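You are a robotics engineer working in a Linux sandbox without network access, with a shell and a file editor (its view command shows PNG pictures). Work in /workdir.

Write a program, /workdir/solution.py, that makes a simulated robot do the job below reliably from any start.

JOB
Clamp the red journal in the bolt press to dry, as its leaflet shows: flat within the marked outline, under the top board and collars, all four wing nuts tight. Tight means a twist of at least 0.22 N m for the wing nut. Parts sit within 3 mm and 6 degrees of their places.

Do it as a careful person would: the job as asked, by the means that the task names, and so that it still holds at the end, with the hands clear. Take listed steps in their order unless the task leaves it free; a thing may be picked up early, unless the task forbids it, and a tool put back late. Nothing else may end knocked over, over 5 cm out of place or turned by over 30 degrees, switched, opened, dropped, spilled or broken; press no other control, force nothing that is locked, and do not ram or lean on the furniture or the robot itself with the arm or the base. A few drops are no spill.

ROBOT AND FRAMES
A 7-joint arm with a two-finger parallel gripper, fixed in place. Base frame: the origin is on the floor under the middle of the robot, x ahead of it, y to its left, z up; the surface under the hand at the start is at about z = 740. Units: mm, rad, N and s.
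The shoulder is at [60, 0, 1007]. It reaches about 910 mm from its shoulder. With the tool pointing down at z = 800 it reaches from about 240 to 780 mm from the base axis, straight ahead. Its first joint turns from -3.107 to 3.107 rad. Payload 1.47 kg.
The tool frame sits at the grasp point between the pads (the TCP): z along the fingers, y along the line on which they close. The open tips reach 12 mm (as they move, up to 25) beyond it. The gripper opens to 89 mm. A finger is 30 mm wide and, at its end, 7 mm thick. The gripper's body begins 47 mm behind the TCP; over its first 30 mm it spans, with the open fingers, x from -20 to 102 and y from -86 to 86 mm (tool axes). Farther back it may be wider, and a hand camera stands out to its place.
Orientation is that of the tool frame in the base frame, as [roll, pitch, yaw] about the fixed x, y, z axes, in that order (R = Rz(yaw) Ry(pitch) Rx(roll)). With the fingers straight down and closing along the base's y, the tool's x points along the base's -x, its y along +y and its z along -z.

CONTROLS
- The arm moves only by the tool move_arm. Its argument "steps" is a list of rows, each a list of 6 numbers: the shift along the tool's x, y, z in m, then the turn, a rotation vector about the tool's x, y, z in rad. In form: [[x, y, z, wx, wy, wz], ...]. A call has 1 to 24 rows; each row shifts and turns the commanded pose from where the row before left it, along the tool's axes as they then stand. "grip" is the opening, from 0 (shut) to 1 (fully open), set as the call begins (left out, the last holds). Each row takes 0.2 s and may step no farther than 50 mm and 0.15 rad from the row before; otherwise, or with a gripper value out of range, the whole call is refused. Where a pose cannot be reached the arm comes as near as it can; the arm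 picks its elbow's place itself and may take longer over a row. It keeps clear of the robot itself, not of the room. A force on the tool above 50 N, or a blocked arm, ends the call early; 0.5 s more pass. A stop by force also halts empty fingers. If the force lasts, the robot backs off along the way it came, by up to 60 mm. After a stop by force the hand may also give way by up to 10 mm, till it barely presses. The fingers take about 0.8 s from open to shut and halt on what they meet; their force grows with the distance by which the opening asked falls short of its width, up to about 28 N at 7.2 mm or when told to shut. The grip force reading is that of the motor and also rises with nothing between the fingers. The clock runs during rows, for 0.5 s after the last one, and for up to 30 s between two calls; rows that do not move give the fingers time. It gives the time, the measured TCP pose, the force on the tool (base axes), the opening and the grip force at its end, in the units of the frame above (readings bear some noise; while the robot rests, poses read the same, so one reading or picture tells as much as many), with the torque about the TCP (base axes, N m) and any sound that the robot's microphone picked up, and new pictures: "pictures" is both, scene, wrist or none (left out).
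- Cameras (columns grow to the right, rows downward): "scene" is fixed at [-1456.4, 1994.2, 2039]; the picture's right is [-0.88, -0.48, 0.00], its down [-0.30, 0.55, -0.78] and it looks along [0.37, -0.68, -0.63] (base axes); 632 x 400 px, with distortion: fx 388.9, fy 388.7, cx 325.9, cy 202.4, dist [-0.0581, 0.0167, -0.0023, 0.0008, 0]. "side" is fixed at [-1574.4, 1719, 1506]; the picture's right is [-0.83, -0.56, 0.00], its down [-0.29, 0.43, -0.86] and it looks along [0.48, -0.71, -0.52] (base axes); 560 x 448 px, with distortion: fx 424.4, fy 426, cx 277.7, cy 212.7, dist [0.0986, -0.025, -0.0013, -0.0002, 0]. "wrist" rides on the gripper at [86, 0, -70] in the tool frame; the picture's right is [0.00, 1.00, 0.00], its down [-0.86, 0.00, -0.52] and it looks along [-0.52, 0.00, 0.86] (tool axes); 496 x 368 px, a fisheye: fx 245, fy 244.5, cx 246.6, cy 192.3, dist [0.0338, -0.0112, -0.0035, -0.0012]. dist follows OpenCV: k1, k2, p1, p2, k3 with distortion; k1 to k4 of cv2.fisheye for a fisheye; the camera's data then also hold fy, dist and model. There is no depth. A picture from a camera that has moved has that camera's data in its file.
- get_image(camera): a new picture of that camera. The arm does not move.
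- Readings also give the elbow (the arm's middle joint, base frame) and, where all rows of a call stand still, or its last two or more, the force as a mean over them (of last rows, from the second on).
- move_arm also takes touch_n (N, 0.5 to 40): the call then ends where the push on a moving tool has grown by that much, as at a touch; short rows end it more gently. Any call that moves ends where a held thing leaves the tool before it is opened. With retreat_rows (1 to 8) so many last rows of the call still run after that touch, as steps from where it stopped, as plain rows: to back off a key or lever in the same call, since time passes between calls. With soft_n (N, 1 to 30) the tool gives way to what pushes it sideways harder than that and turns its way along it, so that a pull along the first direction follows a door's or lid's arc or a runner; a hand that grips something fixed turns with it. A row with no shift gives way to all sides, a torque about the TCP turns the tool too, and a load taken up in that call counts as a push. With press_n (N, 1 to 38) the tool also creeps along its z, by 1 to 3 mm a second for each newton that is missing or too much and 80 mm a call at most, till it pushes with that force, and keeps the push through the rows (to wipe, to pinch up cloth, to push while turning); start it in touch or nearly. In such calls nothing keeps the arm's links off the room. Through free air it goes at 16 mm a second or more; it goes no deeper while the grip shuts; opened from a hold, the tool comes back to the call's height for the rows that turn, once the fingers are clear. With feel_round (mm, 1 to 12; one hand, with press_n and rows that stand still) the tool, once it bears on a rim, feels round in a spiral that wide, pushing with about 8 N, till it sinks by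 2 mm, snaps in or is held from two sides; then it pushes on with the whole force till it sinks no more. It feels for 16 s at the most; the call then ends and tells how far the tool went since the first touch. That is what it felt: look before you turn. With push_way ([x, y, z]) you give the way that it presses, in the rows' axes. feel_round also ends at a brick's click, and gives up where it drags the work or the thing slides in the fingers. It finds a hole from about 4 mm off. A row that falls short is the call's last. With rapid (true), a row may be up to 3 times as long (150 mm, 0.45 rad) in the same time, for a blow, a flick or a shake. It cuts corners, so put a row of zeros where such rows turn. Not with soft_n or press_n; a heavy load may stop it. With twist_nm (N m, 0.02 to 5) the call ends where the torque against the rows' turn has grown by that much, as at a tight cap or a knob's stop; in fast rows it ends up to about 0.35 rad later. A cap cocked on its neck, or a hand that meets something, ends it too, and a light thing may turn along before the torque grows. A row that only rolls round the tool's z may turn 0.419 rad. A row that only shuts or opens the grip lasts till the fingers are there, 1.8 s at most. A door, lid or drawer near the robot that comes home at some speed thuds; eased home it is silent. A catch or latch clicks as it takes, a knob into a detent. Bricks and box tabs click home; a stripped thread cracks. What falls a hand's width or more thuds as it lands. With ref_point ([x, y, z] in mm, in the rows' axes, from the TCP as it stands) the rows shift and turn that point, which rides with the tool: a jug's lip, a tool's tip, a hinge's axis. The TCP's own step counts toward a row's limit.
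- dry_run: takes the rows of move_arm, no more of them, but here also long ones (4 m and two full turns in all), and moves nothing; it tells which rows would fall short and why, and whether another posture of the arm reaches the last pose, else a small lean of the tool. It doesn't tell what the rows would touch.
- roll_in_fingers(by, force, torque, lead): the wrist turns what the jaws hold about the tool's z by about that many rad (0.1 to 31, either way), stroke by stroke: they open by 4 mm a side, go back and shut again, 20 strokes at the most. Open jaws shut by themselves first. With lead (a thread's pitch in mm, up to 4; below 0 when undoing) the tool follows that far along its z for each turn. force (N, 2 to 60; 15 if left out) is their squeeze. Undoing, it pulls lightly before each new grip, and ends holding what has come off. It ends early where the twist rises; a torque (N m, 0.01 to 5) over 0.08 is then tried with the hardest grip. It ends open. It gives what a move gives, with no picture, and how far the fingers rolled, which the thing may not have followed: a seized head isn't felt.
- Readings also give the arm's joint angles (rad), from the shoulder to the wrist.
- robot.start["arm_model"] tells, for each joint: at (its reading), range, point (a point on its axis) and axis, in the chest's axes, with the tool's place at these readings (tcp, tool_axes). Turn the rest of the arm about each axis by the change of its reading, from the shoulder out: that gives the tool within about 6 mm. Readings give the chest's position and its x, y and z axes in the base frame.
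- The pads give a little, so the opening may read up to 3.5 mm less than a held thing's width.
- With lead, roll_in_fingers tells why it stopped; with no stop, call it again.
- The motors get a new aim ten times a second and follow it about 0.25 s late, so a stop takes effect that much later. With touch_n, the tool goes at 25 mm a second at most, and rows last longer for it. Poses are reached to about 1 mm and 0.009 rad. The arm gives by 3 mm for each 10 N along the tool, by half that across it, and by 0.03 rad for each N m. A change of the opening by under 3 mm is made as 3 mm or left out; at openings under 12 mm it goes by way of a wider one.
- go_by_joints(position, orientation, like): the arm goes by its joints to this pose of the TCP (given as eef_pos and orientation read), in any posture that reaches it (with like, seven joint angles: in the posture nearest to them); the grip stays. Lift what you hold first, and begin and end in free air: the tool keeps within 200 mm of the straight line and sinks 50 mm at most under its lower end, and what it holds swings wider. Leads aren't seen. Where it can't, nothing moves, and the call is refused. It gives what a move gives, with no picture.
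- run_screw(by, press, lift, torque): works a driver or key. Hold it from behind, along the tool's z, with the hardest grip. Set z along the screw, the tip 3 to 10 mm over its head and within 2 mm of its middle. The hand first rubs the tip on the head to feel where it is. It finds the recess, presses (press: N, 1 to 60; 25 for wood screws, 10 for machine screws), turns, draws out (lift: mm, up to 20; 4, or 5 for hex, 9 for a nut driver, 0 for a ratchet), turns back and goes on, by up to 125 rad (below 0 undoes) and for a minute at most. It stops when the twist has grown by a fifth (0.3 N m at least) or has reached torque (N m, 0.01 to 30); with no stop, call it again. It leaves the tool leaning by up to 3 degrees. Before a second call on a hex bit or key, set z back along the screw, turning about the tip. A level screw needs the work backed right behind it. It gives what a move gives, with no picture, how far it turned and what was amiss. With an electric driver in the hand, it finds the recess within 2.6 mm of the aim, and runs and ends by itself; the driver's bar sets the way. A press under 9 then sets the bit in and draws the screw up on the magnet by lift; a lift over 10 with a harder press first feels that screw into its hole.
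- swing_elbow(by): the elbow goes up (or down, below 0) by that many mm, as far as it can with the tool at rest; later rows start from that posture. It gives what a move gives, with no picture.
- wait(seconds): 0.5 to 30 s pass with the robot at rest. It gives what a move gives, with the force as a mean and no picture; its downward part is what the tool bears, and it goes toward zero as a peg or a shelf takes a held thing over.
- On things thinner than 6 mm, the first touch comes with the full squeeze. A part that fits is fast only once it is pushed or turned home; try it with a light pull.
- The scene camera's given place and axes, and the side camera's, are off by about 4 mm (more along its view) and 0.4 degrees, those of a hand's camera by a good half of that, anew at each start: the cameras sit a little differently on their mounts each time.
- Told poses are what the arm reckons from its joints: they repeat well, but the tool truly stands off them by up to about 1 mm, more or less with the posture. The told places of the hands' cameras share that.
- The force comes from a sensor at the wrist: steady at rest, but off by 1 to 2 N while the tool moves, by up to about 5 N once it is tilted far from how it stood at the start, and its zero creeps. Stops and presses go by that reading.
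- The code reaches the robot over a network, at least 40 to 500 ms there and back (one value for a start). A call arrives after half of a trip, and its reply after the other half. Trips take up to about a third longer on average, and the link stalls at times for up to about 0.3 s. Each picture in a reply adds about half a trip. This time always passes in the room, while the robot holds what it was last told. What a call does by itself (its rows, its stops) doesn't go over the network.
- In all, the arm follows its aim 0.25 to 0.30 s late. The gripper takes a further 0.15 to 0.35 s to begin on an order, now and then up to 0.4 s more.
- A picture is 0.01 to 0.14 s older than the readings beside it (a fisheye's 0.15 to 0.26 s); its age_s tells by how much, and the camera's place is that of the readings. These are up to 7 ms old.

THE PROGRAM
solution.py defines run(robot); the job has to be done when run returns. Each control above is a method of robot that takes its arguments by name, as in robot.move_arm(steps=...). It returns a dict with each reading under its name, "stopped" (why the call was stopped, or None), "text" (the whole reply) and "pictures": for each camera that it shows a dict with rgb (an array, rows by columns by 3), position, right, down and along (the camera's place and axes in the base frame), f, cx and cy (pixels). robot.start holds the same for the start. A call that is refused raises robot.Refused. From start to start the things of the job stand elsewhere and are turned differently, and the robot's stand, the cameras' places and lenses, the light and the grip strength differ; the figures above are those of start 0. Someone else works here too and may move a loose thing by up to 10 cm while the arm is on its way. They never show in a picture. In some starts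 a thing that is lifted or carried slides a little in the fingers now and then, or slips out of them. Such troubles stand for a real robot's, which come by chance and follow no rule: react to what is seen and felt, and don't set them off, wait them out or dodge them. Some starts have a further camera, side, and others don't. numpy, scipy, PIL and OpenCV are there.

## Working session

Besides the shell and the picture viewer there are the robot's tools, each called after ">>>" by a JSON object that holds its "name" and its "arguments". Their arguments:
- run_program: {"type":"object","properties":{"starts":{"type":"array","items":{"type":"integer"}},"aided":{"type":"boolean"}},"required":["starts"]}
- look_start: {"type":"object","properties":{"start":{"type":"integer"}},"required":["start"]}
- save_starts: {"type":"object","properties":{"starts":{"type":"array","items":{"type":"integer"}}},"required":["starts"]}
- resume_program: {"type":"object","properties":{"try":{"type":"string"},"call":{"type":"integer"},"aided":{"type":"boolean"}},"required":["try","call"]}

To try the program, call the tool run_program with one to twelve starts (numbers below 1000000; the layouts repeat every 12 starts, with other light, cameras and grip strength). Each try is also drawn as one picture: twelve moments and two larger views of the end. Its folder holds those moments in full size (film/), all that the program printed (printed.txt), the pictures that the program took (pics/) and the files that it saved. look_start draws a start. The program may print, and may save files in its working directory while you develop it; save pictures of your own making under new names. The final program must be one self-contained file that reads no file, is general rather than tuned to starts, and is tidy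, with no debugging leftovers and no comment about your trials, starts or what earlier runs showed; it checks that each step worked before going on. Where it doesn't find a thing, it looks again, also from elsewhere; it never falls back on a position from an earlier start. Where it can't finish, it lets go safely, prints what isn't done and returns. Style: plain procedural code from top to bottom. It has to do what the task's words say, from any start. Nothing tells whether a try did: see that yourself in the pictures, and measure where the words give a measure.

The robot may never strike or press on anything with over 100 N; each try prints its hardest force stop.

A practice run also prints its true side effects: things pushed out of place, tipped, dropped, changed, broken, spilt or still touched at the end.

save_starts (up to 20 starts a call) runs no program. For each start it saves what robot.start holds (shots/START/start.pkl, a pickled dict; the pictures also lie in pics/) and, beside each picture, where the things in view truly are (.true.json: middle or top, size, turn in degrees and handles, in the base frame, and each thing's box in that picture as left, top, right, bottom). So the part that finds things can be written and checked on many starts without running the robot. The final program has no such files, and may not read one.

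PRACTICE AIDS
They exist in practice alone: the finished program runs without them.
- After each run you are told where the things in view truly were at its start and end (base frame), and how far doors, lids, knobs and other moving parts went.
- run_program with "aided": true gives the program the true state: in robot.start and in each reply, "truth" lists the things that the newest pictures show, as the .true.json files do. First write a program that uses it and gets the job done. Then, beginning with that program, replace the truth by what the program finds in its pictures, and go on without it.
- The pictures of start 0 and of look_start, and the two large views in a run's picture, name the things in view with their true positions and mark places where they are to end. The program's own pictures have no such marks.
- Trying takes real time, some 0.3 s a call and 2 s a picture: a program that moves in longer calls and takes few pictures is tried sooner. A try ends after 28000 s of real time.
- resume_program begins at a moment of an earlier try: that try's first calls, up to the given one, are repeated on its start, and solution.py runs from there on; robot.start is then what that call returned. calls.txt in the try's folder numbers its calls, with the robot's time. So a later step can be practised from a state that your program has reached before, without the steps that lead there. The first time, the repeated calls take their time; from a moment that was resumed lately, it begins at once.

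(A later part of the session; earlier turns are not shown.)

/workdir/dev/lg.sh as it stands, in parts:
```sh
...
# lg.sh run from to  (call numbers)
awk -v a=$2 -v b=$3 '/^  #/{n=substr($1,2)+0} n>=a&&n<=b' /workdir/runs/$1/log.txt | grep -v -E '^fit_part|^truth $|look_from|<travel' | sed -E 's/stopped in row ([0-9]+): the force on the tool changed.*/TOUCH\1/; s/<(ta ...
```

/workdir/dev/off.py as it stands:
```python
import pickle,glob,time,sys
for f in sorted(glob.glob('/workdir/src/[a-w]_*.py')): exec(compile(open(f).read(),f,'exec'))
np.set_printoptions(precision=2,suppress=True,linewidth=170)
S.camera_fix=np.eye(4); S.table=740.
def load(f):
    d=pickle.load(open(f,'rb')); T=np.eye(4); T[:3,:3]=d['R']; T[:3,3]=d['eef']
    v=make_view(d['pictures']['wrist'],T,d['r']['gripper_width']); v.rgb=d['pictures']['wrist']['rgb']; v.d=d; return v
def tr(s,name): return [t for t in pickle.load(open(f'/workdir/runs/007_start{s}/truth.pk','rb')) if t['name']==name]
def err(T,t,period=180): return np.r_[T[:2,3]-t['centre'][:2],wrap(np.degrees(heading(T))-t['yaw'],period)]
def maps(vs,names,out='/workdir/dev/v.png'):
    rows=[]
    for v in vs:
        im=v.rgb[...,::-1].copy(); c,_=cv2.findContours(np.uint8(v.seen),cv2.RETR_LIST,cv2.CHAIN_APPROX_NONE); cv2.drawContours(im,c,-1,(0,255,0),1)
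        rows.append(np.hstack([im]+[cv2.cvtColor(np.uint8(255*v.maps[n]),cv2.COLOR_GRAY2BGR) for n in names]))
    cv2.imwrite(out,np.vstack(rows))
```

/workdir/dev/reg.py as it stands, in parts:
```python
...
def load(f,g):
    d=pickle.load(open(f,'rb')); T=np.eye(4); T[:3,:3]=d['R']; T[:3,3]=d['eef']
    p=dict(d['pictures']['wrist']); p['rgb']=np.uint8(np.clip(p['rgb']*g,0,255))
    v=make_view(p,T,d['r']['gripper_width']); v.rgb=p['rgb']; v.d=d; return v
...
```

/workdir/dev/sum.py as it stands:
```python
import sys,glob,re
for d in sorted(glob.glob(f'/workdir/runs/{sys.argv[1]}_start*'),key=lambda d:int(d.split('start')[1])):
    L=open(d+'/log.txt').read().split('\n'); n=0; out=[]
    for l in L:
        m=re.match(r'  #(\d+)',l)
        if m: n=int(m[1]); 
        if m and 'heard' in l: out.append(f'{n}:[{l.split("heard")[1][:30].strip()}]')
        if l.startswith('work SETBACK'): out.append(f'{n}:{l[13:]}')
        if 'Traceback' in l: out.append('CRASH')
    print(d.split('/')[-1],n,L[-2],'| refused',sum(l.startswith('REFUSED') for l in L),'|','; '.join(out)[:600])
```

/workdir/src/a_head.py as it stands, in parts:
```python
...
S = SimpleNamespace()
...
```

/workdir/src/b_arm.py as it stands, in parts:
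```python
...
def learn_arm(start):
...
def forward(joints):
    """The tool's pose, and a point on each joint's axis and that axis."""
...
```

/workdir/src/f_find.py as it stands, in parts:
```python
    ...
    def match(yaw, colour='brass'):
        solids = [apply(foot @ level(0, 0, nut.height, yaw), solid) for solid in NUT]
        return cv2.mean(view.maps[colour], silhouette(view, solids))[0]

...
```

>>> {"name": "run_program", "arguments": {"starts": [132,133,138,140,141,143], "aided": true}}

```text
start 132: the program ran to its end; ended at 2581 s after 1464 calls; force stops 0; side effects: none; picture: runs/024_start132/film.png
truly, at the start (base frame, mm): bolt press middle [549.0, -85.0, 790.0], turned 12.0 degrees; red journal middle [565.0, 76.0, 801.0], turned 176.0 degrees; top board middle [549.0, -314.0, 762.0], turned -152.0 degrees; black collar middle [380.0, -33.0, 746.0], turned -26.0 degrees; black collar middle [365.0, 69.0, 746.0], turned 100.0 degrees; black collar middle [767.0, 137.0, 746.0], turned 74.0 degrees; wing nut middle [531.0, 172.0, 748.0], turned -68.0 degrees; wing nut middle [700.0, 114.0, 748.0], turned -154.0 degrees; wing nut middle [691.0, 226.0, 748.0], turned -135.0 degrees
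truly, at the end (base frame, mm): bolt press middle [549.0, -84.0, 790.0], turned 11.0 degrees; red journal middle [549.0, -83.0, 786.0], turned -169.0 degrees; top board middle [550.0, -84.0, 820.0], turned 11.0 degrees; black collar middle [632.0, -19.0, 820.0], turned -14.0 degrees; black collar middle [651.0, -112.0, 820.0], turned 75.0 degrees; black collar middle [467.0, -149.0, 820.0], turned 42.0 degrees; black collar middle [448.0, -55.0, 820.0], turned 87.0 degrees; wing nut middle [467.0, -148.0, 858.0], turned 160.0 degrees; wing nut middle [632.0, -19.0, 844.0], turned -92.0 degrees; wing nut middle [651.0, -113.0, 844.0], turned -101.0 degrees; wing nut middle [467.0, -150.0, 844.0], turned -110.0 degrees; book rest middle [565.0, 76.0, 760.0], turned -94.0 degrees; press leaflet middle [882.0, -106.0, 873.0], turned -90.0 degrees; brass rule middle [595.0, -530.0, 756.0], turned 0.0 degrees
Setback: the collar isn't where it was.
Setback: TEST drop.
Setback: the nut slipped in the fingers.
Setback: no clear way there.
Setback: the nut slipped in the fingers.
Setback: TEST drop.
Setback: the nut isn't where it was.
Setback: the nut slipped in the fingers.
Setback: no clear way there.
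Setback: TEST drop.
Setback: the nut slipped in the fingers.
Setback: TEST drop.
Setback: no nut is to be seen.
Setback: no nut is to be seen.
Setback: no nut is to be seen.
Setback: no nut is to be seen.
Setback: no nut is to be seen.
Setback: no nut is to be seen.
Setback: no nut is to be seen.
Setback: no nut is to be seen.
Setback: no nut is to be seen.
Setback: no nut is to be seen.
Setback: no nut is to be seen.
Setback: no nut is to be seen.
Setback: no nut is to be seen.
Not done: putting on all wing nuts; tightening the wing nuts.

start 133: the program ran to its end; ended at 1688 s after 1016 calls; force stops 0; side effects: none; picture: runs/024_start133/film.png
truly, at the start (base frame, mm): bolt press middle [597.0, -27.0, 790.0], turned -89.0 degrees; red journal middle [620.0, 154.0, 801.0], turned -177.0 degrees; top board middle [526.0, -282.0, 762.0], turned 174.0 degrees; black collar middle [781.0, 238.0, 746.0], turned -29.0 degrees; black collar middle [710.0, 88.0, 746.0], turned 89.0 degrees; black collar middle [483.0, -92.0, 746.0], turned 126.0 degrees; wing nut middle [404.0, 156.0, 748.0], turned 140.0 degrees; wing nut middle [382.0, 71.0, 748.0], turned -99.0 degrees; wing nut middle [495.0, 79.0, 748.0], turned 95.0 degrees; book rest middle [620.0, 154.0, 760.0], turned -87.0 degrees
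truly, at the end (base frame, mm): bolt press middle [596.0, -27.0, 790.0], turned -89.0 degrees; red journal middle [597.0, -27.0, 786.0], turned 91.0 degrees; top board middle [596.0, -27.0, 820.0], turned -89.0 degrees; black collar middle [643.0, 68.0, 820.0], turned -161.0 degrees; black collar middle [547.0, 66.0, 820.0], turned -164.0 degrees; black collar middle [645.0, -120.0, 820.0], turned 120.0 degrees; black collar middle [550.0, -121.0, 820.0], turned 56.0 degrees; wing nut middle [643.0, 67.0, 844.0], turned -83.0 degrees; wing nut middle [550.0, -122.0, 844.0], turned -103.0 degrees; wing nut middle [646.0, -121.0, 844.0], turned 78.0 degrees; wing nut middle [547.0, 66.0, 844.0], turned 98.0 degrees; book rest middle [620.0, 154.0, 760.0], turned -87.0 degrees; press leaflet middle [931.0, -10.0, 873.0], turned -90.0 degrees
Setback: the fingers met something on their way down to the collar.
Setback: the collar slipped in the fingers.
Setback: the collar slipped in the fingers.
Setback: TEST drop.
Setback: TEST drop.
Setback: the nut slipped in the fingers.
Setback: TEST drop.
Setback: the nut slipped in the fingers.
Setback: TEST drop.
Setback: TEST drop.
The journal is clamped and all four wing nuts are tight.

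start 138: the program ran to its end; ended at 1574 s after 902 calls; force stops 0; side effects: none; picture: runs/024_start138/film.png
truly, at the start (base frame, mm): bolt press middle [571.0, 29.0, 790.0], turned -92.0 degrees; red journal middle [574.0, 226.0, 801.0], turned 144.0 degrees; top board middle [498.0, -222.0, 762.0], turned -21.0 degrees; black collar middle [362.0, 27.0, 746.0], turned 135.0 degrees; black collar middle [688.0, -7.0, 746.0], turned 44.0 degrees; wing nut middle [569.0, 344.0, 748.0], turned 28.0 degrees; wing nut middle [729.0, 94.0, 748.0], turned -148.0 degrees; wing nut middle [399.0, 231.0, 748.0], turned 75.0 degrees; wing nut middle [736.0, -105.0, 748.0], turned -22.0 degrees; book rest middle [574.0, 226.0, 760.0], turned -126.0 degrees
truly, at the end (base frame, mm): bolt press middle [570.0, 29.0, 790.0], turned -92.0 degrees; red journal middle [571.0, 28.0, 786.0], turned 88.0 degrees; top board middle [571.0, 28.0, 820.0], turned 89.0 degrees; black collar middle [616.0, -67.0, 820.0], turned 137.0 degrees; black collar middle [520.0, -64.0, 820.0], turned 171.0 degrees; black collar middle [622.0, 121.0, 820.0], turned 53.0 degrees; black collar middle [526.0, 124.0, 820.0], turned 24.0 degrees; wing nut middle [520.0, -64.0, 844.0], turned 82.0 degrees; wing nut middle [525.0, 124.0, 844.0], turned -75.0 degrees; wing nut middle [621.0, 121.0, 844.0], turned -78.0 degrees; wing nut middle [616.0, -67.0, 844.0], turned 83.0 degrees; book rest middle [574.0, 226.0, 760.0], turned -126.0 degrees; press leaflet middle [879.0, 62.0, 873.0], turned -90.0 degrees; brass rule middle [595.0, -380.0, 756.0], turned 0.0 degrees
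Setback: TEST drop.
Setback: TEST drop.
Setback: the nut slipped in the fingers.
Setback: TEST drop.
Setback: TEST drop.
The journal is clamped and all four wing nuts are tight.

start 140: the program ran to its end; ended at 1534 s after 975 calls; force stops 0; side effects: none; picture: runs/024_start140/film.png
truly, at the start (base frame, mm): bolt press middle [464.0, 5.0, 790.0], turned 56.0 degrees; red journal middle [602.0, 208.0, 801.0], turned 155.0 degrees; top board middle [459.0, -228.0, 762.0], turned -170.0 degrees; black collar middle [581.0, 322.0, 746.0], turned 46.0 degrees; black collar middle [666.0, 327.0, 746.0], turned -82.0 degrees; black collar middle [675.0, 16.0, 746.0], turned 26.0 degrees; wing nut middle [335.0, 282.0, 748.0], turned -55.0 degrees; wing nut middle [710.0, 65.0, 748.0], turned -164.0 degrees; wing nut middle [410.0, 270.0, 748.0], turned 40.0 degrees; wing nut middle [423.0, 200.0, 748.0], turned 68.0 degrees; book rest middle [602.0, 208.0, 760.0], turned -115.0 degrees; press leaflet middle [848.0, 28.0, 873.0], turned -91.0 degrees
truly, at the end (base frame, mm): bolt press middle [463.0, 5.0, 790.0], turned 56.0 degrees; red journal middle [463.0, 6.0, 786.0], turned 55.0 degrees; top board middle [465.0, 6.0, 820.0], turned -125.0 degrees; black collar middle [450.0, -99.0, 820.0], turned 22.0 degrees; black collar middle [371.0, -45.0, 820.0], turned 76.0 degrees; black collar middle [556.0, 57.0, 820.0], turned -85.0 degrees; black collar middle [477.0, 111.0, 820.0], turned -7.0 degrees; wing nut middle [370.0, -45.0, 844.0], turned -99.0 degrees; wing nut middle [450.0, -99.0, 844.0], turned 75.0 degrees; wing nut middle [556.0, 56.0, 844.0], turned -84.0 degrees; wing nut middle [477.0, 110.0, 844.0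], turned -76.0 degrees; book rest middle [602.0, 208.0, 760.0], turned -115.0 degrees
truly, parts that move: brown mailer right front ear turns from 90 (shut) to 0 (open) degrees: -0 at the start, -0 to -0 on the way, -0 at the end
Setback: TEST drop.
Setback: TEST drop.
Setback: TEST drop.
Setback: TEST drop.
Setback: TEST drop.
The journal is clamped and all four wing nuts are tight.

start 141: the program ran to its end; ended at 1284 s after 687 calls; force stops 0; side effects: none; picture: runs/024_start141/film.png
truly, at the start (base frame, mm): bolt press middle [545.0, -87.0, 790.0], turned 11.0 degrees; red journal middle [568.0, 66.0, 801.0], turned -177.0 degrees; top board middle [508.0, -309.0, 762.0], turned -155.0 degrees; black collar middle [664.0, 179.0, 746.0], turned 18.0 degrees; black collar middle [749.0, 76.0, 746.0], turned 164.0 degrees; black collar middle [720.0, 25.0, 746.0], turned 79.0 degrees; black collar middle [668.0, 116.0, 746.0], turned -5.0 degrees; wing nut middle [495.0, 156.0, 748.0], turned -114.0 degrees; wing nut middle [431.0, 79.0, 748.0], turned -138.0 degrees; wing nut middle [516.0, 233.0, 748.0], turned -32.0 degrees; wing nut middle [806.0, 131.0, 748.0], turned 88.0 degrees; book rest middle [568.0, 66.0, 760.0], turned -87.0 degrees
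truly, at the end (base frame, mm): bolt press middle [545.0, -87.0, 790.0], turned 11.0 degrees; red journal middle [546.0, -86.0, 786.0], turned -169.0 degrees; top board middle [544.0, -87.0, 820.0], turned -169.0 degrees; black collar middle [647.0, -115.0, 820.0], turned 11.0 degrees; black collar middle [537.0, 6.0, 751.0], turned 8.0 degrees; black collar middle [629.0, -22.0, 820.0], turned 41.0 degrees; black collar middle [462.0, -151.0, 820.0], turned -21.0 degrees; wing nut middle [495.0, 156.0, 748.0], turned -114.0 degrees; wing nut middle [431.0, 79.0, 748.0], turned -138.0 degrees; wing nut middle [516.0, 233.0, 748.0], turned -32.0 degrees; book rest middle [568.0, 66.0, 760.0], turned -87.0 degrees; press leaflet middle [882.0, -120.0, 873.0], turned -90.0 degrees; yellow painting t-shirt middle [666.0, 390.0, 775.0], its own corners (two of the hem, then the upper outer ends) [[746.0, 386.0, 742.0], [671.0, 367.0, 741.0], [649.0, 489.0, 741.0], [727.0, 317.0, 743.0]], the middle of its top edge [574.0, 443.0, 742.0], 17% lying open
Setback: the collar slipped in the fingers.
Setback: TEST drop.
Setback: no clear way to reach it.
Setback: no clear way to reach it.
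Setback: no clear way to reach it.
Setback: no clear way to reach it.
Setback: no clear way to reach it.
Setback: no clear way to reach it.
Setback: no clear way to reach it.
Setback: no clear way to reach it.
Setback: no clear way to reach it.
Setback: no clear way to reach it.
Setback: the collar isn't where it was.
Setback: no clear way to reach it.
Not done: putting on all collars; putting on all wing nuts; tightening the wing nuts.

start 143: the program ran to its end; ended at 2674 s after 1354 calls; force stops 0; side effects: none; picture: runs/024_start143/film.png
truly, at the start (base frame, mm): bolt press middle [540.0, -170.0, 790.0], turned -90.0 degrees; red journal middle [550.0, 7.0, 801.0], turned -179.0 degrees; top board middle [616.0, -395.0, 762.0], turned -163.0 degrees; black collar middle [399.0, -163.0, 746.0], turned -82.0 degrees; black collar middle [442.0, 33.0, 746.0], turned -44.0 degrees; black collar middle [375.0, 5.0, 746.0], turned 67.0 degrees; black collar middle [657.0, -79.0, 746.0], turned 42.0 degrees; wing nut middle [728.0, 166.0, 748.0], turned -44.0 degrees
truly, at the end (base frame, mm): bolt press middle [540.0, -170.0, 790.0], turned -90.0 degrees; red journal middle [540.0, -169.0, 786.0], turned 90.0 degrees; top board middle [539.0, -171.0, 820.0], turned -90.0 degrees; black collar middle [492.0, -76.0, 820.0], turned -103.0 degrees; black collar middle [492.0, -263.0, 820.0], turned -63.0 degrees; black collar middle [588.0, -76.0, 820.0], turned 169.0 degrees; black collar middle [588.0, -264.0, 820.0], turned -62.0 degrees; wing nut middle [492.0, -76.0, 844.0], turned 80.0 degrees; wing nut middle [588.0, -264.0, 844.0], turned 63.0 degrees; wing nut middle [588.0, -76.0, 844.0], turned 82.0 degrees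; wing nut middle [492.0, -264.0, 844.0], turned -121.0 degrees; book rest middle [550.0, 7.0, 760.0], turned -89.0 degrees; press leaflet middle [882.0, -170.0, 873.0], turned -90.0 degrees; brass rule middle [595.0, -580.0, 756.0], turned 0.0 degrees
Setback: the fingers didn't come down on the collar.
Setback: TEST drop.
Setback: the collar didn't go over its bolt.
Setback: TEST drop.
Setback: the arm finds no way there.
Setback: the arm met something.
Setback: TEST drop.
Setback: the arm finds no way there.
Setback: the arm met something.
Setback: no clear way to reach it.
Setback: no clear way to reach it.
Setback: no clear way to reach it.
Setback: no clear way to reach it.
Setback: no clear way to reach it.
Setback: the nut isn't where it was.
Setback: TEST drop.
Setback: TEST drop.
The journal is clamped and all four wing nuts are tight.
```

```bash
cd /workdir && python dev/sum.py 024 | cut -c1-900; grep -n -E "REFUSED" runs/024_start143/log.txt | cut -c1-330 | head -20
```

```text
024_start132 1464 END 2580.6 | refused 0 | 131:the collar isn't where it was; 244:[: thud]; 245:TEST drop; 323:the nut slipped in the fingers; 348:no clear way there; 384:the nut slipped in the fingers; 441:[: thud]; 442:TEST drop; 481:the nut isn't where it was; 538:[: thud]; 538:the nut slipped in the fingers; 564:no clear way there; 691:TEST drop; 801:the nut slipped in the fingers; 859:TEST drop; 989:no nut is to be seen; 1029:no nut is to be seen; 1068:no nut is to be seen; 1106:no nut is to be seen; 1146:no nut is to be seen; 1185:no nut is to be seen; 1226:no nut is to be seen; 1266:no nut is to be seen; 1304:no nut is to be see
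024_start133 1016 END 1688.0 | refused 8 | 160:the fingers met something on their way down to the collar; 216:[: thud]; 216:the collar slipped in the fingers; 289:[: thud]; 289:the collar slipped in the fingers; 357:[: thud]; 358:TEST drop; 499:TEST drop; 612:the nut slipped in the fingers; 676:TEST drop; 768:the nut slipped in the fingers; 809:TEST drop; 900:TEST drop
024_start138 902 END 1574.1 | refused 8 | 294:TEST drop; 469:TEST drop; 556:the nut slipped in the fingers; 681:[: thud]; 682:TEST drop; 852:TEST drop
024_start140 975 END 1534.2 | refused 4 | 281:TEST drop; 403:TEST drop; 585:TEST drop; 751:TEST drop; 901:TEST drop
024_start141 687 END 1283.9 | refused 0 | 203:the collar slipped in the fingers; 311:[: thud]; 312:TEST drop; 335:no clear way to reach it; 360:no clear way to reach it; 400:no clear way to reach it; 423:no clear way to reach it; 448:no clear way to reach it; 489:no clear way to reach it; 512:no clear way to reach it; 538:no clear way to reach it; 578:no clear way to reach it; 603:no clear way to reach it; 645:the collar isn't where it was; 686:no clear way to reach it
024_start143 1354 END 2674.1 | refused 5 | 124:the fingers didn't come down on the collar; 234:[: thud]; 235:TEST drop; 295:the collar didn't go over its bolt; 413:TEST drop; 475:the arm finds no way there; 526:the arm met something; 653:TEST drop; 736:the arm finds no way there; 787:the arm met something; 886:no clear way to reach it; 928:no clear way to reach it; 986:no clear way to reach it; 1029:no clear way to reach it; 1072:no clear way to reach it; 1115:the nut isn't where it was; 1208:[: thud hardest press of base,]; 1209:TEST drop; 1302:TEST drop
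837:REFUSED go_by_joints it found no way there; nothing moved [ 0.59  1.11 -0.51  2.78 -2.46  1.95 -1.74] [-0.07  0.7  -0.05  2.72 -2.41  2.25 -1.7 ]
1019:REFUSED go_by_joints it found no way there; nothing moved [-0.96  0.44 -0.01  2.42 -1.41 -1.22  0.29] [ 0.14  0.44  0.    1.55 -0.    1.15  0.45]
1275:REFUSED go_by_joints it found no way there; nothing moved [ 0.59  1.11 -0.52  2.79 -2.47  1.95 -1.74] [-0.07  0.7  -0.05  2.73 -2.41  2.25 -1.7 ]
1470:REFUSED go_by_joints it found no way there; nothing moved [-0.96  0.45 -0.01  2.42 -1.4  -1.22  0.29] [ 0.3   0.39 -0.08  1.63  0.03  1.12  2.56]
2136:REFUSED go_by_joints it found no way there; nothing moved [-0.96  0.44 -0.01  2.42 -1.41 -1.22  0.29] [-0.73  0.34 -0.06  1.68  0.03  1.13 -0.01]
```

```bash
cd /workdir && awk -v a=440 -v b=530 '/^  #/{n=substr($1,2)+0} n>=a&&n<=b' runs/024_start143/log.txt | grep -v -E '^fit_part|^truth $|look_from|^nuts' | sed -E 's/stopped in row ([0-9]+): the force on the tool changed.*/TOUCH\1/; s/<(take_part|pick_up) / /; s/ cpu[0-9.]+//' | cut -c1-260 | grep -v -E 'look<|survey' | head -90
```

```text
  #440 863.1 move_to<travel<hover_over n2  [550.6, -237.1, 895.6] y-77.7 F[0.6, 0.9, 0.4] Tz0.01 w56.8/0  
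truth press [540.0, -170.0, 790.0] -90 t0 | journal [540.0, -170.0, 786.0] 90 t180 | board [539.0, -171.0, 820.0] -90 t0 | collar [492.0, -264.0, 820.0] -60 t0 | collar [588.0, -264.0, 820.0] -62 t0 | nut [550.0, -242.0, 822.0] 2 t122
plan_part  -> <550.7 -238.0 839.3 y-76.8 z-1.00> o57 fetch
  #442 866.3 settle_at<pick_up n3  [550.9, -238.8, 868.6] y-76.8 F[0.6, 0.9, 0.2] Tz0.01 w56.8/0  
  #443 867.6 settle_at<pick_up n2  [550.6, -237.3, 869.4] y-76.7 F[0.7, 1.1, 0.1] Tz0.01 w56.8/0  
  #444 870.1 feel_to<pick_up n8 (touch_n=4) [550.6, -238.3, 838.7] y-76.7 F[0.7, 0.9, 0.3] Tz0.01 w56.4/0  
  #445 872.1 feel_to<pick_up n7 (touch_n=3) [550.8, -238.4, 835.1] y-76.7 F[0.4, 1.2, 0.9] Tz0.0 w56.8/0  TOUCH6
  #446 873.6 feel_to<pick_up n4 (touch_n=3) [551.1, -238.3, 835.1] y-76.8 F[0.3, 1.3, 0.9] Tz-0.01 w56.8/0  TOUCH3
  #447 874.9 settle_at<pick_up n2  [550.6, -238.2, 837.3] y-76.9 F[0.6, 0.9, 0.2] Tz0.01 w56.8/0  
  #448 876.6 shut<pick_up n1 (grip=0.34) [550.7, -238.1, 837.5] y-76.9 F[1.1, 0.9, 0.9] Tz0.01 w40.4/23  
  #449 878.3 move_to<pick_up n4  [550.0, -238.3, 882.0] y-76.9 F[0.8, 0.9, -0.3] Tz0.01 w40.4/23  
  #450 882.0 move_to<travel<set_down n2  [550.5, -238.5, 938.3] y-76.9 F[0.8, 1.1, 0.0] Tz0.01 w40.4/22  
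  #451 884.2 go_by_joints<swing_to<<genexpr> n0  [485.8, -418.6, 938.1] y-156.5 F[0.6, 1.1, -0.1] Tz0.0 w40.4/23 q[-0.77  0.45 -0.01  1.52  0.    1.16  1.95] 
  #452 886.0 move_to<travel<set_down n4  [485.4, -418.5, 817.7] y-156.4 F[0.5, 1.1, 0.2] Tz0.0 w40.4/22  
  #453 888.6 feel_to<set_down<put_aside n9 (touch_n=4) [485.5, -418.4, 775.1] y-156.4 F[0.4, 1.0, 0.2] Tz0.01 w40.4/23  
  #454 891.9 feel_to<set_down<put_aside n24 (touch_n=3) [486.0, -418.5, 763.3] y-156.4 F[0.7, 1.0, 0.7] Tz0.01 w40.4/23  TOUCH12
  #455 893.4 feel_to<set_down<put_aside n15 (touch_n=3) [486.0, -418.5, 763.3] y-156.4 F[0.6, 0.8, 0.8] Tz0.01 w40.4/23  TOUCH3
  #456 895.1 open_to<let_go<set_down n1 (grip=0.64) [486.0, -418.6, 763.3] y-156.4 F[0.4, 0.9, 0.3] Tz0.01 w57.2/0  
  #457 896.6 move_to<let_go<set_down n3  [485.7, -418.9, 808.5] y-156.4 F[0.4, 0.8, 0.3] Tz0.01 w57.2/0  
put_aside  -> None
plan_part  -> <491.0 -417.3 765.3 y12.3 z-1.00> o57 stand up
  #458 897.8 open_to<hover_over n1 (grip=0.64) [485.9, -419.0, 808.4] y-156.4 F[0.5, 1.2, 0.1] Tz0.0 w57.2/0  
  #459 899.5 move_to<travel<hover_over n4  [485.5, -418.1, 931.4] y-156.4 F[0.4, 1.0, -0.1] Tz0.0 w57.2/0  
  #460 903.8 go_by_joints<swing_to<<genexpr> n0  [490.7, -417.2, 931.2] y12.4 F[0.5, 1.1, 0.2] Tz0.0 w57.2/0 q[-0.76  0.47 -0.01  1.52  0.01  1.15 -0.99] 
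  #461 905.5 move_to<travel<hover_over n4  [491.4, -416.8, 820.3] y12.3 F[0.5, 0.9, 0.6] Tz0.01 w57.2/0  
truth nut [482.0, -420.0, 748.0] -78 t122
plan_part  -> <493.2 -418.4 765.3 y11.9 z-1.00> o57 stand up
  #463 908.6 settle_at<pick_up n3  [492.7, -419.0, 794.6] y11.8 F[0.5, 0.8, 0.3] Tz0.01 w57.2/0  
  #464 909.9 settle_at<pick_up n2  [493.2, -418.2, 795.8] y11.8 F[0.3, 1.0, 0.4] Tz0.01 w57.2/0  
  #465 912.4 feel_to<pick_up n8 (touch_n=4) [493.6, -418.8, 765.5] y11.8 F[0.3, 1.0, 0.4] Tz0.01 w57.2/0  
  #466 914.8 feel_to<pick_up n8 (touch_n=3) [493.6, -417.9, 760.7] y11.8 F[0.4, 1.1, 0.9] Tz0.01 w57.2/0  TOUCH8
  #467 916.3 feel_to<pick_up n4 (touch_n=3) [493.6, -418.1, 760.7] y11.8 F[0.5, 1.0, 1.0] Tz0.01 w57.2/1  TOUCH3
  #468 917.6 settle_at<pick_up n2  [493.2, -418.2, 762.8] y12.3 F[0.6, 1.2, 0.2] Tz0.0 w57.2/0  
  #469 919.3 shut<pick_up n1 (grip=0.34) [492.9, -418.9, 763.3] y12.3 F[0.7, 1.2, 1.6] Tz0.01 w41.2/22  
  #470 921.0 move_to<pick_up n4  [492.8, -418.9, 808.3] y12.3 F[0.4, 0.9, 0.0] Tz0.01 w41.2/22  
  #471 926.0 move_to<travel<set_down n4  [493.5, -418.3, 937.8] y12.3 F[0.5, 0.8, 0.1] Tz0.0 w41.2/23  
  #472 929.0 go_by_joints<swing_to<<genexpr> n0  [450.6, -0.9, 1070.1] y-0.1 F[0.4, 0.9, 0.1] Tz0.0 w41.2/23 q[-0.   -0.3   0.    2.05 -0.    1.39  0.  ] 
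  #473 931.7 go_by_joints<swing_to<swing_to n0  [383.2, -122.1, 887.4] y42.1 F[0.7, 1.3, 0.6] Tz0.05 w41.2/23 q[ 0.29  0.16 -0.23  2.25 -0.63  1.46 -0.44] 
  #474 933.6 go_by_joints<swing_to<swing_to n0  [374.0, -216.6, 872.5] y-173.4 F[0.8, 1.2, 0.7] Tz-0.08 w41.2/22 q[ 0.61  0.61 -0.48  2.45 -1.26  1.53 -0.88] 
  #475 935.9 go_by_joints<swing_to<swing_to n0  [447.7, -204.3, 895.8] y-140.7 F[1.0, 0.5, -0.1] Tz-0.1 w41.2/22 q[-0.07  0.7  -0.05  2.72 -2.41  2.25 -1.7 ]  the wrist leant on something, up to 18 N
REFUSED go_by_joints it found no way there; nothing moved [ 0.59  1.11 -0.51  2.78 -2.46  1.95 -1.74] [-0.07  0.7  -0.05  2.72 -2.41  2.25 -1.7 ]
stand_up SETBACK the arm finds no way there
start_nut SETBACK the arm finds no way there
work SETBACK the arm finds no way there
  #477 937.4 shut<free_hand n1 (grip=0.00) [447.2, -204.4, 896.3] y-140.8 F[1.2, 0.5, 0.0] Tz-0.12 w41.2/23   the wrist leant on something, up to 37 N hardest press of base, trunk or arm so far: 37 N
  #478 939.9 feel_to<free_hand n8 (touch_n=6) [446.7, -205.6, 923.5] y-140.8 F[1.0, 0.8, -0.2] Tz-0.14 w41.2/22   the wrist leant on something, up to 37 N hardest press of base, trunk or arm so far: 37 N
  #479 942.7 move_to<travel<set_down n4  [446.6, -205.5, 1034.8] y-140.8 F[0.9, 0.7, -0.2] Tz-0.12 w41.2/23   hardest press of base, trunk or arm so far: 37 N
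  #480 949.6 go_by_joints<swing_to<<genexpr> n0  [488.3, -427.5, 938.0] y-44.8 F[0.5, 1.0, 0.1] Tz0.0 w41.2/23 q[-0.75  0.48 -0.04  1.47  0.02  1.19 -0.01]  hardest press of base, trunk or arm so far: 37 N
  #481 951.4 move_to<travel<set_down n4  [488.2, -428.0, 815.9] y-45.3 F[0.5, 0.9, 0.1] Tz0.0 w41.2/23   hardest press of base, trunk or arm so far: 37 N
  #482 954.1 feel_to<set_down<put_aside n9 (touch_n=4) [487.1, -427.1, 775.4] y-44.9 F[0.7, 0.9, 0.1] Tz0.0 w41.2/22   hardest press of base, trunk or arm so far: 37 N
  #483 957.7 feel_to<set_down<put_aside n24 (touch_n=3) [487.9, -427.7, 763.4] y-44.9 F[0.6, 1.1, 1.0] Tz0.0 w41.2/23  TOUCH14
  #484 959.2 feel_to<set_down<put_aside n15 (touch_n=3) [488.1, -428.0, 763.4] y-44.9 F[0.7, 0.9, 0.8] Tz0.0 w41.2/22  TOUCH4
  #485 960.7 open_to<let_go<set_down n1 (grip=0.64) [488.1, -428.0, 763.4] y-44.9 F[0.4, 1.0, 0.4] Tz0.0 w56.8/0   hardest press of base, trunk or arm so far: 37 N
  #486 962.2 move_to<let_go<set_down n3  [487.4, -427.3, 808.0] y-44.9 F[0.4, 0.8, 0.1] Tz-0.01 w56.8/0   hardest press of base, trunk or arm so far: 37 N
put_aside  -> None
free_hand () -> None
  #489 968.7 go_by_joints<swing_to<<genexpr> n0  [359.4, -0.7, 1035.4] y-0.1 F[0.3, 0.8, 0.2] Tz-0.04 w0.0/19 q[-0.   -0.9   0.    2.64 -0.    1.1   0.  ]  hardest press of base, trunk or arm so far: 37 N
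  #491 972.1 go_by_joints<swing_to<<genexpr> n0  [362.7, 262.3, 1036.0] y17.4 F[0.6, 0.8, 0.5] Tz-0.02 w0.0/19 q[ 0.78 -0.47  0.01  2.38 -0.17  0.98  0.56]  hardest press of base, trunk or arm so far: 37 N
  #494 977.1 go_by_joints<swing_to<<genexpr> n0  [620.9, 267.5, 1025.9] y17.5 F[0.4, 0.8, 0.0] Tz-0.05 w0.0/19 q[ 0.54  0.15 -0.08  1.88 -0.11  0.62  0.23]  hardest press of base, trunk or arm so far: 37 N
  #496 981.0 go_by_joints<swing_to<<genexpr> n0  [618.8, -0.9, 1025.0] y0.1 F[0.5, 0.5, -0.3] Tz-0.04 w0.0/18 q[ 0.01 -0.05 -0.01  2.13  0.01  0.57 -0.02]  hardest press of base, trunk or arm so far: 37 N
truth collar [588.0, -77.0, 820.0] 169 t0 | nut [636.0, 87.0, 748.0] 73 t90
  #498 984.1 go_by_joints<swing_to<<genexpr> n0  [601.2, -288.8, 1025.2] y-18.3 F[0.6, 0.7, 0.3] Tz-0.07 w0.0/19 q[-0.5   0.13 -0.01  1.91  0.16  0.62 -0.3 ]  hardest press of base, trunk or arm so far: 37 N
truth collar [588.0, -264.0, 820.0] -62 t0
  #500 987.2 go_by_joints<swing_to<<genexpr> n0  [361.9, -281.2, 1035.6] y-18.5 F[0.3, 0.7, -0.1] Tz-0.03 w0.0/19 q[-0.77 -0.43 -0.04  2.35  0.15  0.95 -0.56]  hardest press of base, trunk or arm so far: 37 N
find  -> <542.0 -170.0 772.8 y-90.0 z1.00>
truth press [540.0, -170.0, 790.0] -90 t0 | journal [540.0, -170.0, 786.0] 90 t180 | board [539.0, -171.0, 820.0] -90 t0 | collar [492.0, -264.0, 820.0] -60 t0
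bolts <543.0 -174.0 772.8 y-90.8 z1.00> -> (<541.3 -170.9 772.8 y-90.2 z1.00>, 0.86)
bolts <541.3 -170.9 772.8 y-90.2 z1.00> -> (<541.3 -170.9 772.8 y-90.2 z1.00>, 0.86)
find_parts  -> (nut<475.7 -415.4 752.6 y43.4 z-0.52>, nut<705.5 76.9 747.3 y-150.8 z0.00>, nut<736.7 172.8 747.2 y-43.8 z0.00>, nut<628.9 89.9 747.3 y65.0 z0.00>)
  #504 1000.2 move_to<free_hand<check_press n2  [479.3, -189.7, 967.7] y17.1 F[0.5, 1.0, 0.2] Tz-0.04 w0.0/18   hardest press of base, trunk or arm so far: 37 N
free_hand () -> None
  #505 1001.3 open_to<check_press n1 (grip=0.00) [479.5, -189.5, 967.6] y17.1 F[0.5, 0.8, -0.1] Tz-0.03 w0.0/19   hardest press of base, trunk or arm so far: 37 N
truth press [540.0, -170.0, 790.0] -90 t0 | journal [540.0, -170.0, 786.0] 90 t180 | board [539.0, -171.0, 820.0] -90 t0 | collar [492.0, -264.0, 820.0] -60 t0
bolts <543.3 -171.9 772.8 y-90.2 z1.00> -> (<541.0 -170.6 772.8 y-90.2 z1.00>, 0.85)
bolts <541.0 -170.6 772.8 y-90.2 z1.00> -> (<541.0 -170.6 772.8 y-90.2 z1.00>, 0.85)
plan_part  -> <489.2 -429.6 765.3 y-46.6 z-1.00> o57 stand up
  #508 1006.1 open_to<hover_over n1 (grip=0.64) [480.1, -191.4, 922.7] y17.1 F[0.6, 0.9, -0.1] Tz-0.02 w56.8/0   hardest press of base, trunk or arm so far: 37 N
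  #509 1007.2 move_to<travel<hover_over n1  [479.8, -191.1, 934.3] y17.1 F[0.6, 0.8, 0.3] Tz-0.03 w56.8/0   hardest press of base, trunk or arm so far: 37 N
  #510 1009.4 go_by_joints<swing_to<<genexpr> n0  [489.0, -429.8, 930.7] y-46.7 F[0.2, 0.8, 0.1] Tz0.0 w56.8/0 q[-0.77  0.5  -0.02  1.47  0.01  1.17  0.02]  hardest press of base, trunk or arm so far: 37 N
  #511 1011.1 move_to<travel<hover_over n4  [489.6, -429.9, 821.0] y-46.6 F[0.4, 1.1, 0.4] Tz0.01 w56.8/0   hardest press of base, trunk or arm so far: 37 N
truth nut [481.0, -422.0, 748.0] -138 t122
plan_part  -> <488.4 -429.4 765.3 y-47.8 z-1.00> o57 stand up
  #513 1014.2 settle_at<pick_up n3  [489.1, -428.6, 795.1] y-47.6 F[0.6, 0.7, 0.1] Tz0.0 w56.8/0   hardest press of base, trunk or arm so far: 37 N
  #514 1015.5 settle_at<pick_up n2  [488.3, -429.7, 794.9] y-47.6 F[0.6, 0.8, 0.2] Tz0.01 w56.8/0   hardest press of base, trunk or arm so far: 37 N
  #515 1018.0 feel_to<pick_up n8 (touch_n=4) [488.4, -429.5, 765.8] y-48.1 F[0.5, 0.8, 0.3] Tz0.0 w56.8/0   hardest press of base, trunk or arm so far: 37 N
  #516 1020.0 feel_to<pick_up n8 (touch_n=3) [488.4, -429.8, 761.0] y-48.1 F[0.3, 1.1, 0.7] Tz0.02 w56.8/0  TOUCH6
  #517 1021.5 feel_to<pick_up n4 (touch_n=3) [488.3, -429.9, 761.0] y-48.1 F[0.4, 1.2, 0.5] Tz0.01 w56.8/0  TOUCH3
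  #518 1022.8 settle_at<pick_up n2  [487.6, -429.3, 762.9] y-47.5 F[0.7, 0.9, 0.1] Tz0.0 w56.8/0   hardest press of base, trunk or arm so far: 37 N
  #519 1024.1 settle_at<pick_up n2  [489.1, -429.1, 763.8] y-47.5 F[0.5, 0.9, 0.0] Tz0.0 w56.8/0   hardest press of base, trunk or arm so far: 37 N
  #520 1025.8 shut<pick_up n1 (grip=0.34) [489.1, -429.1, 763.9] y-48.0 F[0.7, 0.9, 0.2] Tz0.0 w40.8/24   hardest press of base, trunk or arm so far: 37 N
```

```bash
cd /workdir && cat > dev/post.py <<'EOF'
import sys,glob,re,numpy as np
np.set_printoptions(precision=2,suppress=True,linewidth=200)
Q=[]
for d in sorted(sum((glob.glob(f'/workdir/runs/{r}_start*') for r in sys.argv[1:]),[])):
    L=open(d+'/log.txt').read().split('\n'); q=None; lean=[]
    for l in L:
        m=re.match(r'  #(\d+) \S+ (\S+).* q\[([^\]]*)\]',l)
        if m and 'go_by' in m[2]: q=np.array(m[3].split(),float); n=m[1]; Q.append((q,d[-12:],n))
        if 'leant' in l or 'struck' in l or 'brushed' in l: lean.append(l.split()[0]+re.search(r'the \w+ (leant|struck|brushed)[^N]*N',l)[0])
    if lean: print(d[-12:],lean[:1],lean[-1:],len(lean))
A=np.array([q for q,*_ in Q]); print(len(A)); 
for p in (0,0.5,2,50,98,99.5,100): print(p,np.percentile(A,p,axis=0))
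odd=[(q,d,n) for q,d,n in Q if abs(q[2])>0.4 or q[3]>2.75 or q[1]>1.25]
print(len(odd))
for q,d,n in odd[:60]: print(d,n,q)
EOF
python dev/post.py 017 018 020 024
```

```text
s/017_start5 ['#373the wrist leant on something, up to 4 N'] ['#376the wrist leant on something, up to 5 N'] 3
024_start143 ['#475the wrist leant on something, up to 18 N'] ['#787the wrist leant on something, up to 27 N'] 9
4617
0 [-1.09 -0.91 -0.68  0.39 -2.91 -1.54 -2.94]
0.5 [-0.87 -0.91 -0.37  0.76 -1.61 -1.22 -2.66]
2 [-0.81 -0.9  -0.25  1.   -1.   -0.29 -2.33]
50 [-0.06  0.04 -0.01  2.05  0.    0.98 -0.01]
98 [0.87 0.84 0.12 2.68 0.77 1.56 2.31]
99.5 [0.93 0.98 0.21 2.79 1.81 2.19 2.59]
100 [1.12 1.13 0.53 2.97 2.92 2.38 2.92]
51
s/017_start1 287 [-0.12  0.27 -0.04  2.81 -0.18 -1.2   0.02]
s/017_start1 390 [-0.09  0.27 -0.06  2.8  -0.17 -1.21  0.03]
s/017_start1 504 [-0.14  0.26 -0.01  2.81 -0.16 -1.2   0.02]
s/017_start1 548 [-0.12  0.27 -0.04  2.81 -0.17 -1.21  0.02]
s/017_start1 684 [-0.15  0.19  0.    2.97 -0.16 -1.29 -0.  ]
s/017_start7 615 [ 0.26 -0.77 -0.02  2.78 -0.01  1.13  2.07]
/018_start10 241 [ 0.48  0.55 -0.5   2.57  0.64 -1.18  0.17]
/018_start10 373 [ 0.62  0.61 -0.68  2.63  0.53 -1.18  0.31]
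/018_start10 489 [ 0.09  0.39 -0.02  2.9   0.64 -1.51  0.1 ]
s/018_start4 199 [ 0.01 -0.77  0.01  2.78  0.01  1.13 -1.97]
s/018_start6 388 [-0.21  0.27 -0.05  2.83 -0.59 -1.24  0.04]
s/018_start6 484 [-0.21  0.27 -0.05  2.83 -0.59 -1.24  0.04]
s/018_start6 578 [-0.22  0.26 -0.05  2.82 -0.63 -1.23  0.05]
020_start120 140 [-0.42 -0.76  0.01  2.8   0.27  1.01 -1.26]
020_start121 320 [-0.11  0.27 -0.04  2.81 -0.18 -1.21  0.02]
020_start122 638 [ 0.54 -0.12  0.06  2.83 -1.28  1.64  2.73]
020_start124 164 [ 0.03 -0.74 -0.01  2.76 -0.01  1.13 -1.55]
020_start125 311 [-0.24  0.67  0.53  1.39  2.38 -0.72 -0.37]
020_start125 312 [-0.34  0.58  0.45  1.59  2.22 -0.36 -0.7 ]
020_start125 507 [ 0.01  0.56 -0.45  1.43 -2.89 -1.21 -0.14]
020_start125 518 [ 0.06  0.39 -0.41  1.65 -2.09 -0.48 -0.16]
020_start126 352 [ 1.12  0.52 -0.56  2.72  0.94 -1.19  0.18]
020_start126 433 [-0.53  0.53  0.41  2.36  1.01  1.54  0.48]
020_start126 547 [ 0.66  0.48 -0.41  2.38 -1.02  1.35 -0.62]
020_start126 602 [-0.24  0.26 -0.03  2.83 -0.6  -1.24  0.03]
020_start126 691 [-0.23  0.27 -0.04  2.83 -0.6  -1.24  0.04]
020_start127 561 [ 0.27 -0.77 -0.02  2.78 -0.02  1.13  1.96]
020_start128 401 [ 0.04 -0.77  0.    2.78  0.    1.08  0.01]
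020_start128 669 [ 0.04 -0.69 -0.    2.8  -0.    0.79  0.01]
020_start128 748 [-0.11 -0.68 -0.    2.79  0.    0.78  0.01]
020_start128 825 [ 0.03 -0.69  0.    2.8  -0.    0.79  0.01]
020_start129 274 [ 0.05 -0.82  0.    2.79 -0.28  1.31 -1.06]
020_start129 726 [ 0.65  0.76 -0.41  1.62  1.01 -0.19 -0.55]
024_start132 121 [-0.43 -0.75  0.01  2.79  0.27  1.   -1.25]
024_start133 413 [-0.14  0.3  -0.    2.8  -0.16 -1.23  0.01]
024_start133 979 [-0.08  0.26 -0.07  2.81 -0.16 -1.21  0.03]
024_start138 316 [ 0.07 -0.68  0.    2.79  0.01  0.78 -0.01]
024_start138 443 [ 1.12  0.52 -0.57  2.72  0.94 -1.18  0.18]
024_start138 538 [-0.22  0.26 -0.05  2.82 -0.61 -1.22  0.05]
024_start138 603 [-0.27  0.26 -0.    2.82 -0.61 -1.22  0.04]
024_start138 659 [-0.23  0.26 -0.04  2.83 -0.59 -1.23  0.04]
024_start138 728 [-0.22  0.56 -0.41  1.42 -2.91 -1.21 -0.18]
024_start138 755 [-0.22  0.56 -0.42  1.42 -2.91 -1.21 -0.17]
024_start138 771 [-0.23  0.25 -0.04  2.83 -0.6  -1.22  0.04]
024_start138 830 [-0.21  0.26 -0.06  2.82 -0.61 -1.23  0.05]
024_start141 389 [-0.62 -0.68 -0.04  2.76  0.24  0.96 -1.22]
024_start141 675 [-0.62 -0.68 -0.04  2.76  0.24  0.96 -1.22]
024_start143 474 [ 0.61  0.61 -0.48  2.45 -1.26  1.53 -0.88]
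024_start143 525 [ 0.61  0.61 -0.47  2.45 -1.26  1.53 -0.88]
024_start143 735 [ 0.6   0.6  -0.47  2.45 -1.26  1.53 -0.88]
024_start143 786 [ 0.61  0.61 -0.47  2.45 -1.26  1.53 -0.88]
```

```bash
cd /workdir && cat > dev/t42.py <<'EOF'
exec(open('/workdir/dev/rs.py').read())
st=pickle.load(open(f'/workdir/shots/11/start.pkl','rb')); learn_arm(st); S.joints=np.array(st['joint angles'])
print(S.arm.low,S.arm.high)
for q in ([0.59,1.11,-0.51,2.78,-2.46,1.95,-1.74],[-0.07,0.7,-0.05,2.72,-2.41,2.25,-1.7],[ 0.61,0.61,-0.48,2.45,-1.26,1.53,-0.88],[0.62,0.61,-0.68,2.63,0.53,-1.18,0.31],[-0.15,0.19,0.,2.97,-0.16,-1.29,-0.],[ 1.12,0.52,-0.56,2.72,0.94,-1.19,0.18],[-0.96,0.44,-0.01,2.42,-1.41,-1.22,0.29]):
    T,p,a=forward(np.array(q)); print(np.array(q),'tcp',T[:3,3],'z',T[:3,2],'elbow',p[3],'wrist',p[5],p[6])
EOF
python dev/t42.py; awk -v a=520 -v b=530 '/^  #/{n=substr($1,2)+0} n>=a&&n<=b' runs/024_start143/log.txt | cut -c1-330; grep -n -B3 -A6 "REFUSED" runs/024_start143/log.txt | sed -n '11,22p' | cut -c1-250
```

```text
[-2.93 -1.9  -2.93  0.07 -2.93 -1.54 -2.93] [2.93 1.94 2.93 3.04 2.93 2.99 2.93]
[ 0.59  1.11 -0.51  2.78 -2.46  1.95 -1.74] tcp [ 429.57 -172.81  785.17] z [ 0.95 -0.3   0.1 ] elbow [ 309.    136.2  1096.25] wrist [206.15 -46.53 814.64] [ 287.34 -128.15  770.49]
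[-0.07  0.7  -0.05  2.72 -2.41  2.25 -1.7 ] tcp [ 447.2  -206.71  895.38] z [ 0.67 -0.58  0.46] elbow [ 287.91  -18.46 1197.34] wrist [267.46 -27.61 846.95] [ 346.74 -119.73  826.23]
[ 0.61  0.61 -0.48  2.45 -1.26  1.53 -0.88] tcp [ 371.68 -217.75  872.93] z [-0.1  -0.98  0.17] elbow [ 242.5    98.27 1220.49] wrist [381.2   38.56 903.51] [386.27 -70.93 847.06]
[ 0.62  0.61 -0.68  2.63  0.53 -1.18  0.31] tcp [ 555.85 -150.74  932.84] z [ 0.82 -0.54 -0.18] elbow [ 242.79   90.22 1223.77] wrist [329.29 -29.78 905.35] [432.69 -69.69 959.36]
[-0.15  0.19  0.    2.97 -0.16 -1.29 -0.  ] tcp [494.18 -23.89 940.88] z [ 0.96  0.01 -0.29] elbow [ 165.48  -15.87 1284.82] wrist [235.9  -26.47 941.02] [351.05 -25.45 985.06]
[ 1.12  0.52 -0.56  2.72  0.94 -1.19  0.18] tcp [516.28  38.47 936.77] z [ 0.92 -0.36 -0.18] elbow [ 165.07  153.72 1239.17] wrist [272.69 118.97 906.78] [378.98  92.21 963.24]
[-0.96  0.44 -0.01  2.42 -1.41 -1.22  0.29] tcp [ 487.73 -173.53  939.77] z [ 0.9   0.33 -0.29] elbow [ 158.27 -141.34 1249.75] wrist [ 253.27 -281.89  942.35] [ 353.08 -222.41  983.6 ]
  #520 1025.8 shut<pick_up<take_part n1 (grip=0.34) [489.1, -429.1, 763.9] y-48.0 F[0.7, 0.9, 0.2] Tz0.0 w40.8/24   hardest press of base, trunk or arm so far: 37 N
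  #521 1027.5 move_to<pick_up<take_part n4  [488.9, -429.1, 808.5] y-48.0 F[0.5, 1.1, -0.2] Tz0.01 w40.8/24   hardest press of base, trunk or arm so far: 37 N
  #522 1032.3 move_to<travel<set_down n4  [489.3, -429.7, 939.1] y-48.0 F[0.7, 1.0, -0.1] Tz0.0 w40.8/23   hardest press of base, trunk or arm so far: 37 N
  #523 1034.2 go_by_joints<swing_to<<genexpr> n0  [449.2, 0.3, 1070.4] y-0.3 F[0.8, 1.1, -0.2] Tz0.0 w40.8/24 q[-0.01 -0.3   0.01  2.05  0.    1.39  0.  ]  hardest press of base, trunk or arm so far: 37 N
  #524 1036.2 go_by_joints<swing_to<swing_to n0  [381.2, -119.8, 886.4] y42.1 F[0.9, 1.3, 0.5] Tz0.03 w40.8/24 q[ 0.28  0.15 -0.21  2.25 -0.63  1.46 -0.43]  hardest press of base, trunk or arm so far: 37 N
  #525 1038.0 go_by_joints<swing_to<swing_to n0  [372.4, -214.4, 870.1] y-173.4 F[1.0, 0.9, 0.2] Tz-0.11 w40.8/24 q[ 0.61  0.61 -0.47  2.45 -1.26  1.53 -0.88]  hardest press of base, trunk or arm so far: 37 N
  #526 1040.6 go_by_joints<swing_to<swing_to n0  [446.6, -203.9, 897.0] y-141.3 F[0.8, 0.2, -0.1] Tz-0.08 w40.8/24 q[-0.05  0.7  -0.04  2.72 -2.38  2.25 -1.69] the arm was blocked (hand on something outside); the commanded pose is now  the wrist leant on something, up to 46 N hardest press of base, trunk or arm so far: 46 N stop
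stand_up SETBACK the arm met something
start_nut SETBACK the arm met something
work SETBACK the arm met something
  #527 1041.7 shut<free_hand n1 (grip=0.00) [446.7, -203.6, 896.9] y-141.4 F[1.3, 0.5, -0.2] Tz-0.14 w40.8/24   the wrist leant on something, up to 12 N hardest press of base, trunk or arm so far: 46 N stops so far: 1
  #528 1044.2 feel_to<free_hand n8 (touch_n=6) [446.6, -204.6, 927.4] y-141.3 F[1.0, 0.5, -0.3] Tz-0.1 w40.8/24   the wrist leant on something, up to 7 N hardest press of base, trunk or arm so far: 46 N stops so far: 1
  #529 1046.9 move_to<travel<set_down n4  [447.1, -204.1, 1035.2] y-141.3 F[1.1, 0.6, -0.2] Tz-0.12 w40.8/24   hardest press of base, trunk or arm so far: 46 N stops so far: 1
  #530 1053.7 go_by_joints<swing_to<<genexpr> n0  [487.6, -428.1, 938.8] y-44.8 F[0.4, 0.9, 0.0] Tz0.0 w40.8/24 q[-0.75  0.48 -0.04  1.48  0.02  1.18 -0.02]  hardest press of base, trunk or arm so far: 46 N stops so far: 1
--
1016-  #572 1134.6 shut<pick_up<take_part n1 (grip=0.34) [646.7, 83.6, 764.1] y-17.4 F[0.1, 1.3, 0.0] Tz0.0 w40.8/22   hardest press of base, trunk or arm so far: 46 N stops so far: 1
1017-  #573 1136.3 move_to<pick_up<take_part n4  [646.6, 83.8, 808.9] y-17.4 F[0.2, 1.1, -0.5] Tz0.0 w40.8/22   hardest press of base, trunk or arm so far: 46 N stops so far: 1
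1018-  #574 1141.0 move_to<travel<set_down n4  [646.1, 83.5, 933.7] y-17.4 F[0.1, 1.1, -0.7] Tz0.0 w40.8/22   hardest press of base, trunk or arm so far: 46 N stops so far: 1
1019:REFUSED go_by_joints it found no way there; nothing moved [-0.96  0.44 -0.01  2.42 -1.41 -1.22  0.29] [ 0.14  0.44  0.    1.55 -0.    1.15  0.45]
1020-  #576 1143.0 go_by_joints<swing_to<swing_to n0  [707.5, -112.8, 909.9] y-14.3 F[0.1, 0.9, -0.3] Tz-0.06 w40.8/22 q[-0.13  0.44 -0.01  1.77 -0.34  0.56  0.4 ]  hardest press of base, trunk or arm so far: 46 N stops so far: 1
1021-  #577 1144.8 go_by_joints<swing_to<swing_to n0  [689.2, -217.8, 898.8] y1.8 F[0.0, 0.6, -0.7] Tz-0.07 w40.8/22 q[-0.41  0.44 -0.    1.99 -0.67 -0.04  0.33]  hardest press of base, trunk or arm so far: 46 N stops so far: 1
1022-  #578 1146.7 go_by_joints<swing_to<swing_to n0  [611.4, -226.1, 897.3] y18.8 F[0.3, 0.6, -0.5] Tz-0.07 w40.8/22 q[-0.69  0.44  0.    2.21 -1.04 -0.62  0.31]  hardest press of base, trunk or arm so far: 46 N stops so far: 1
1023-  #579 1148.5 go_by_joints<swing_to<swing_to n0  [487.0, -175.2, 938.1] y19.8 F[0.5, 0.6, -0.8] Tz-0.05 w40.8/22 q[-0.93  0.44 -0.04  2.42 -1.4  -1.23  0.29]  hardest press of base, trunk or arm so far: 46 N stops so far: 1
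1024-  #580 1149.7 move_to<travel<set_down n2  [488.1, -174.3, 891.3] y19.5 F[0.4, 0.6, -0.6] Tz-0.05 w40.8/22   hardest press of base, trunk or arm so far: 46 N stops so far: 1
1025-  #581 1152.2 feel_to<set_down<stand_up n8 (touch_n=4) [487.6, -175.2, 851.2] y20.1 F[0.4, 0.5, -1.0] Tz-0.04 w40.8/22   hardest press of base, trunk or arm so far: 46 N stops so far: 1
--
```

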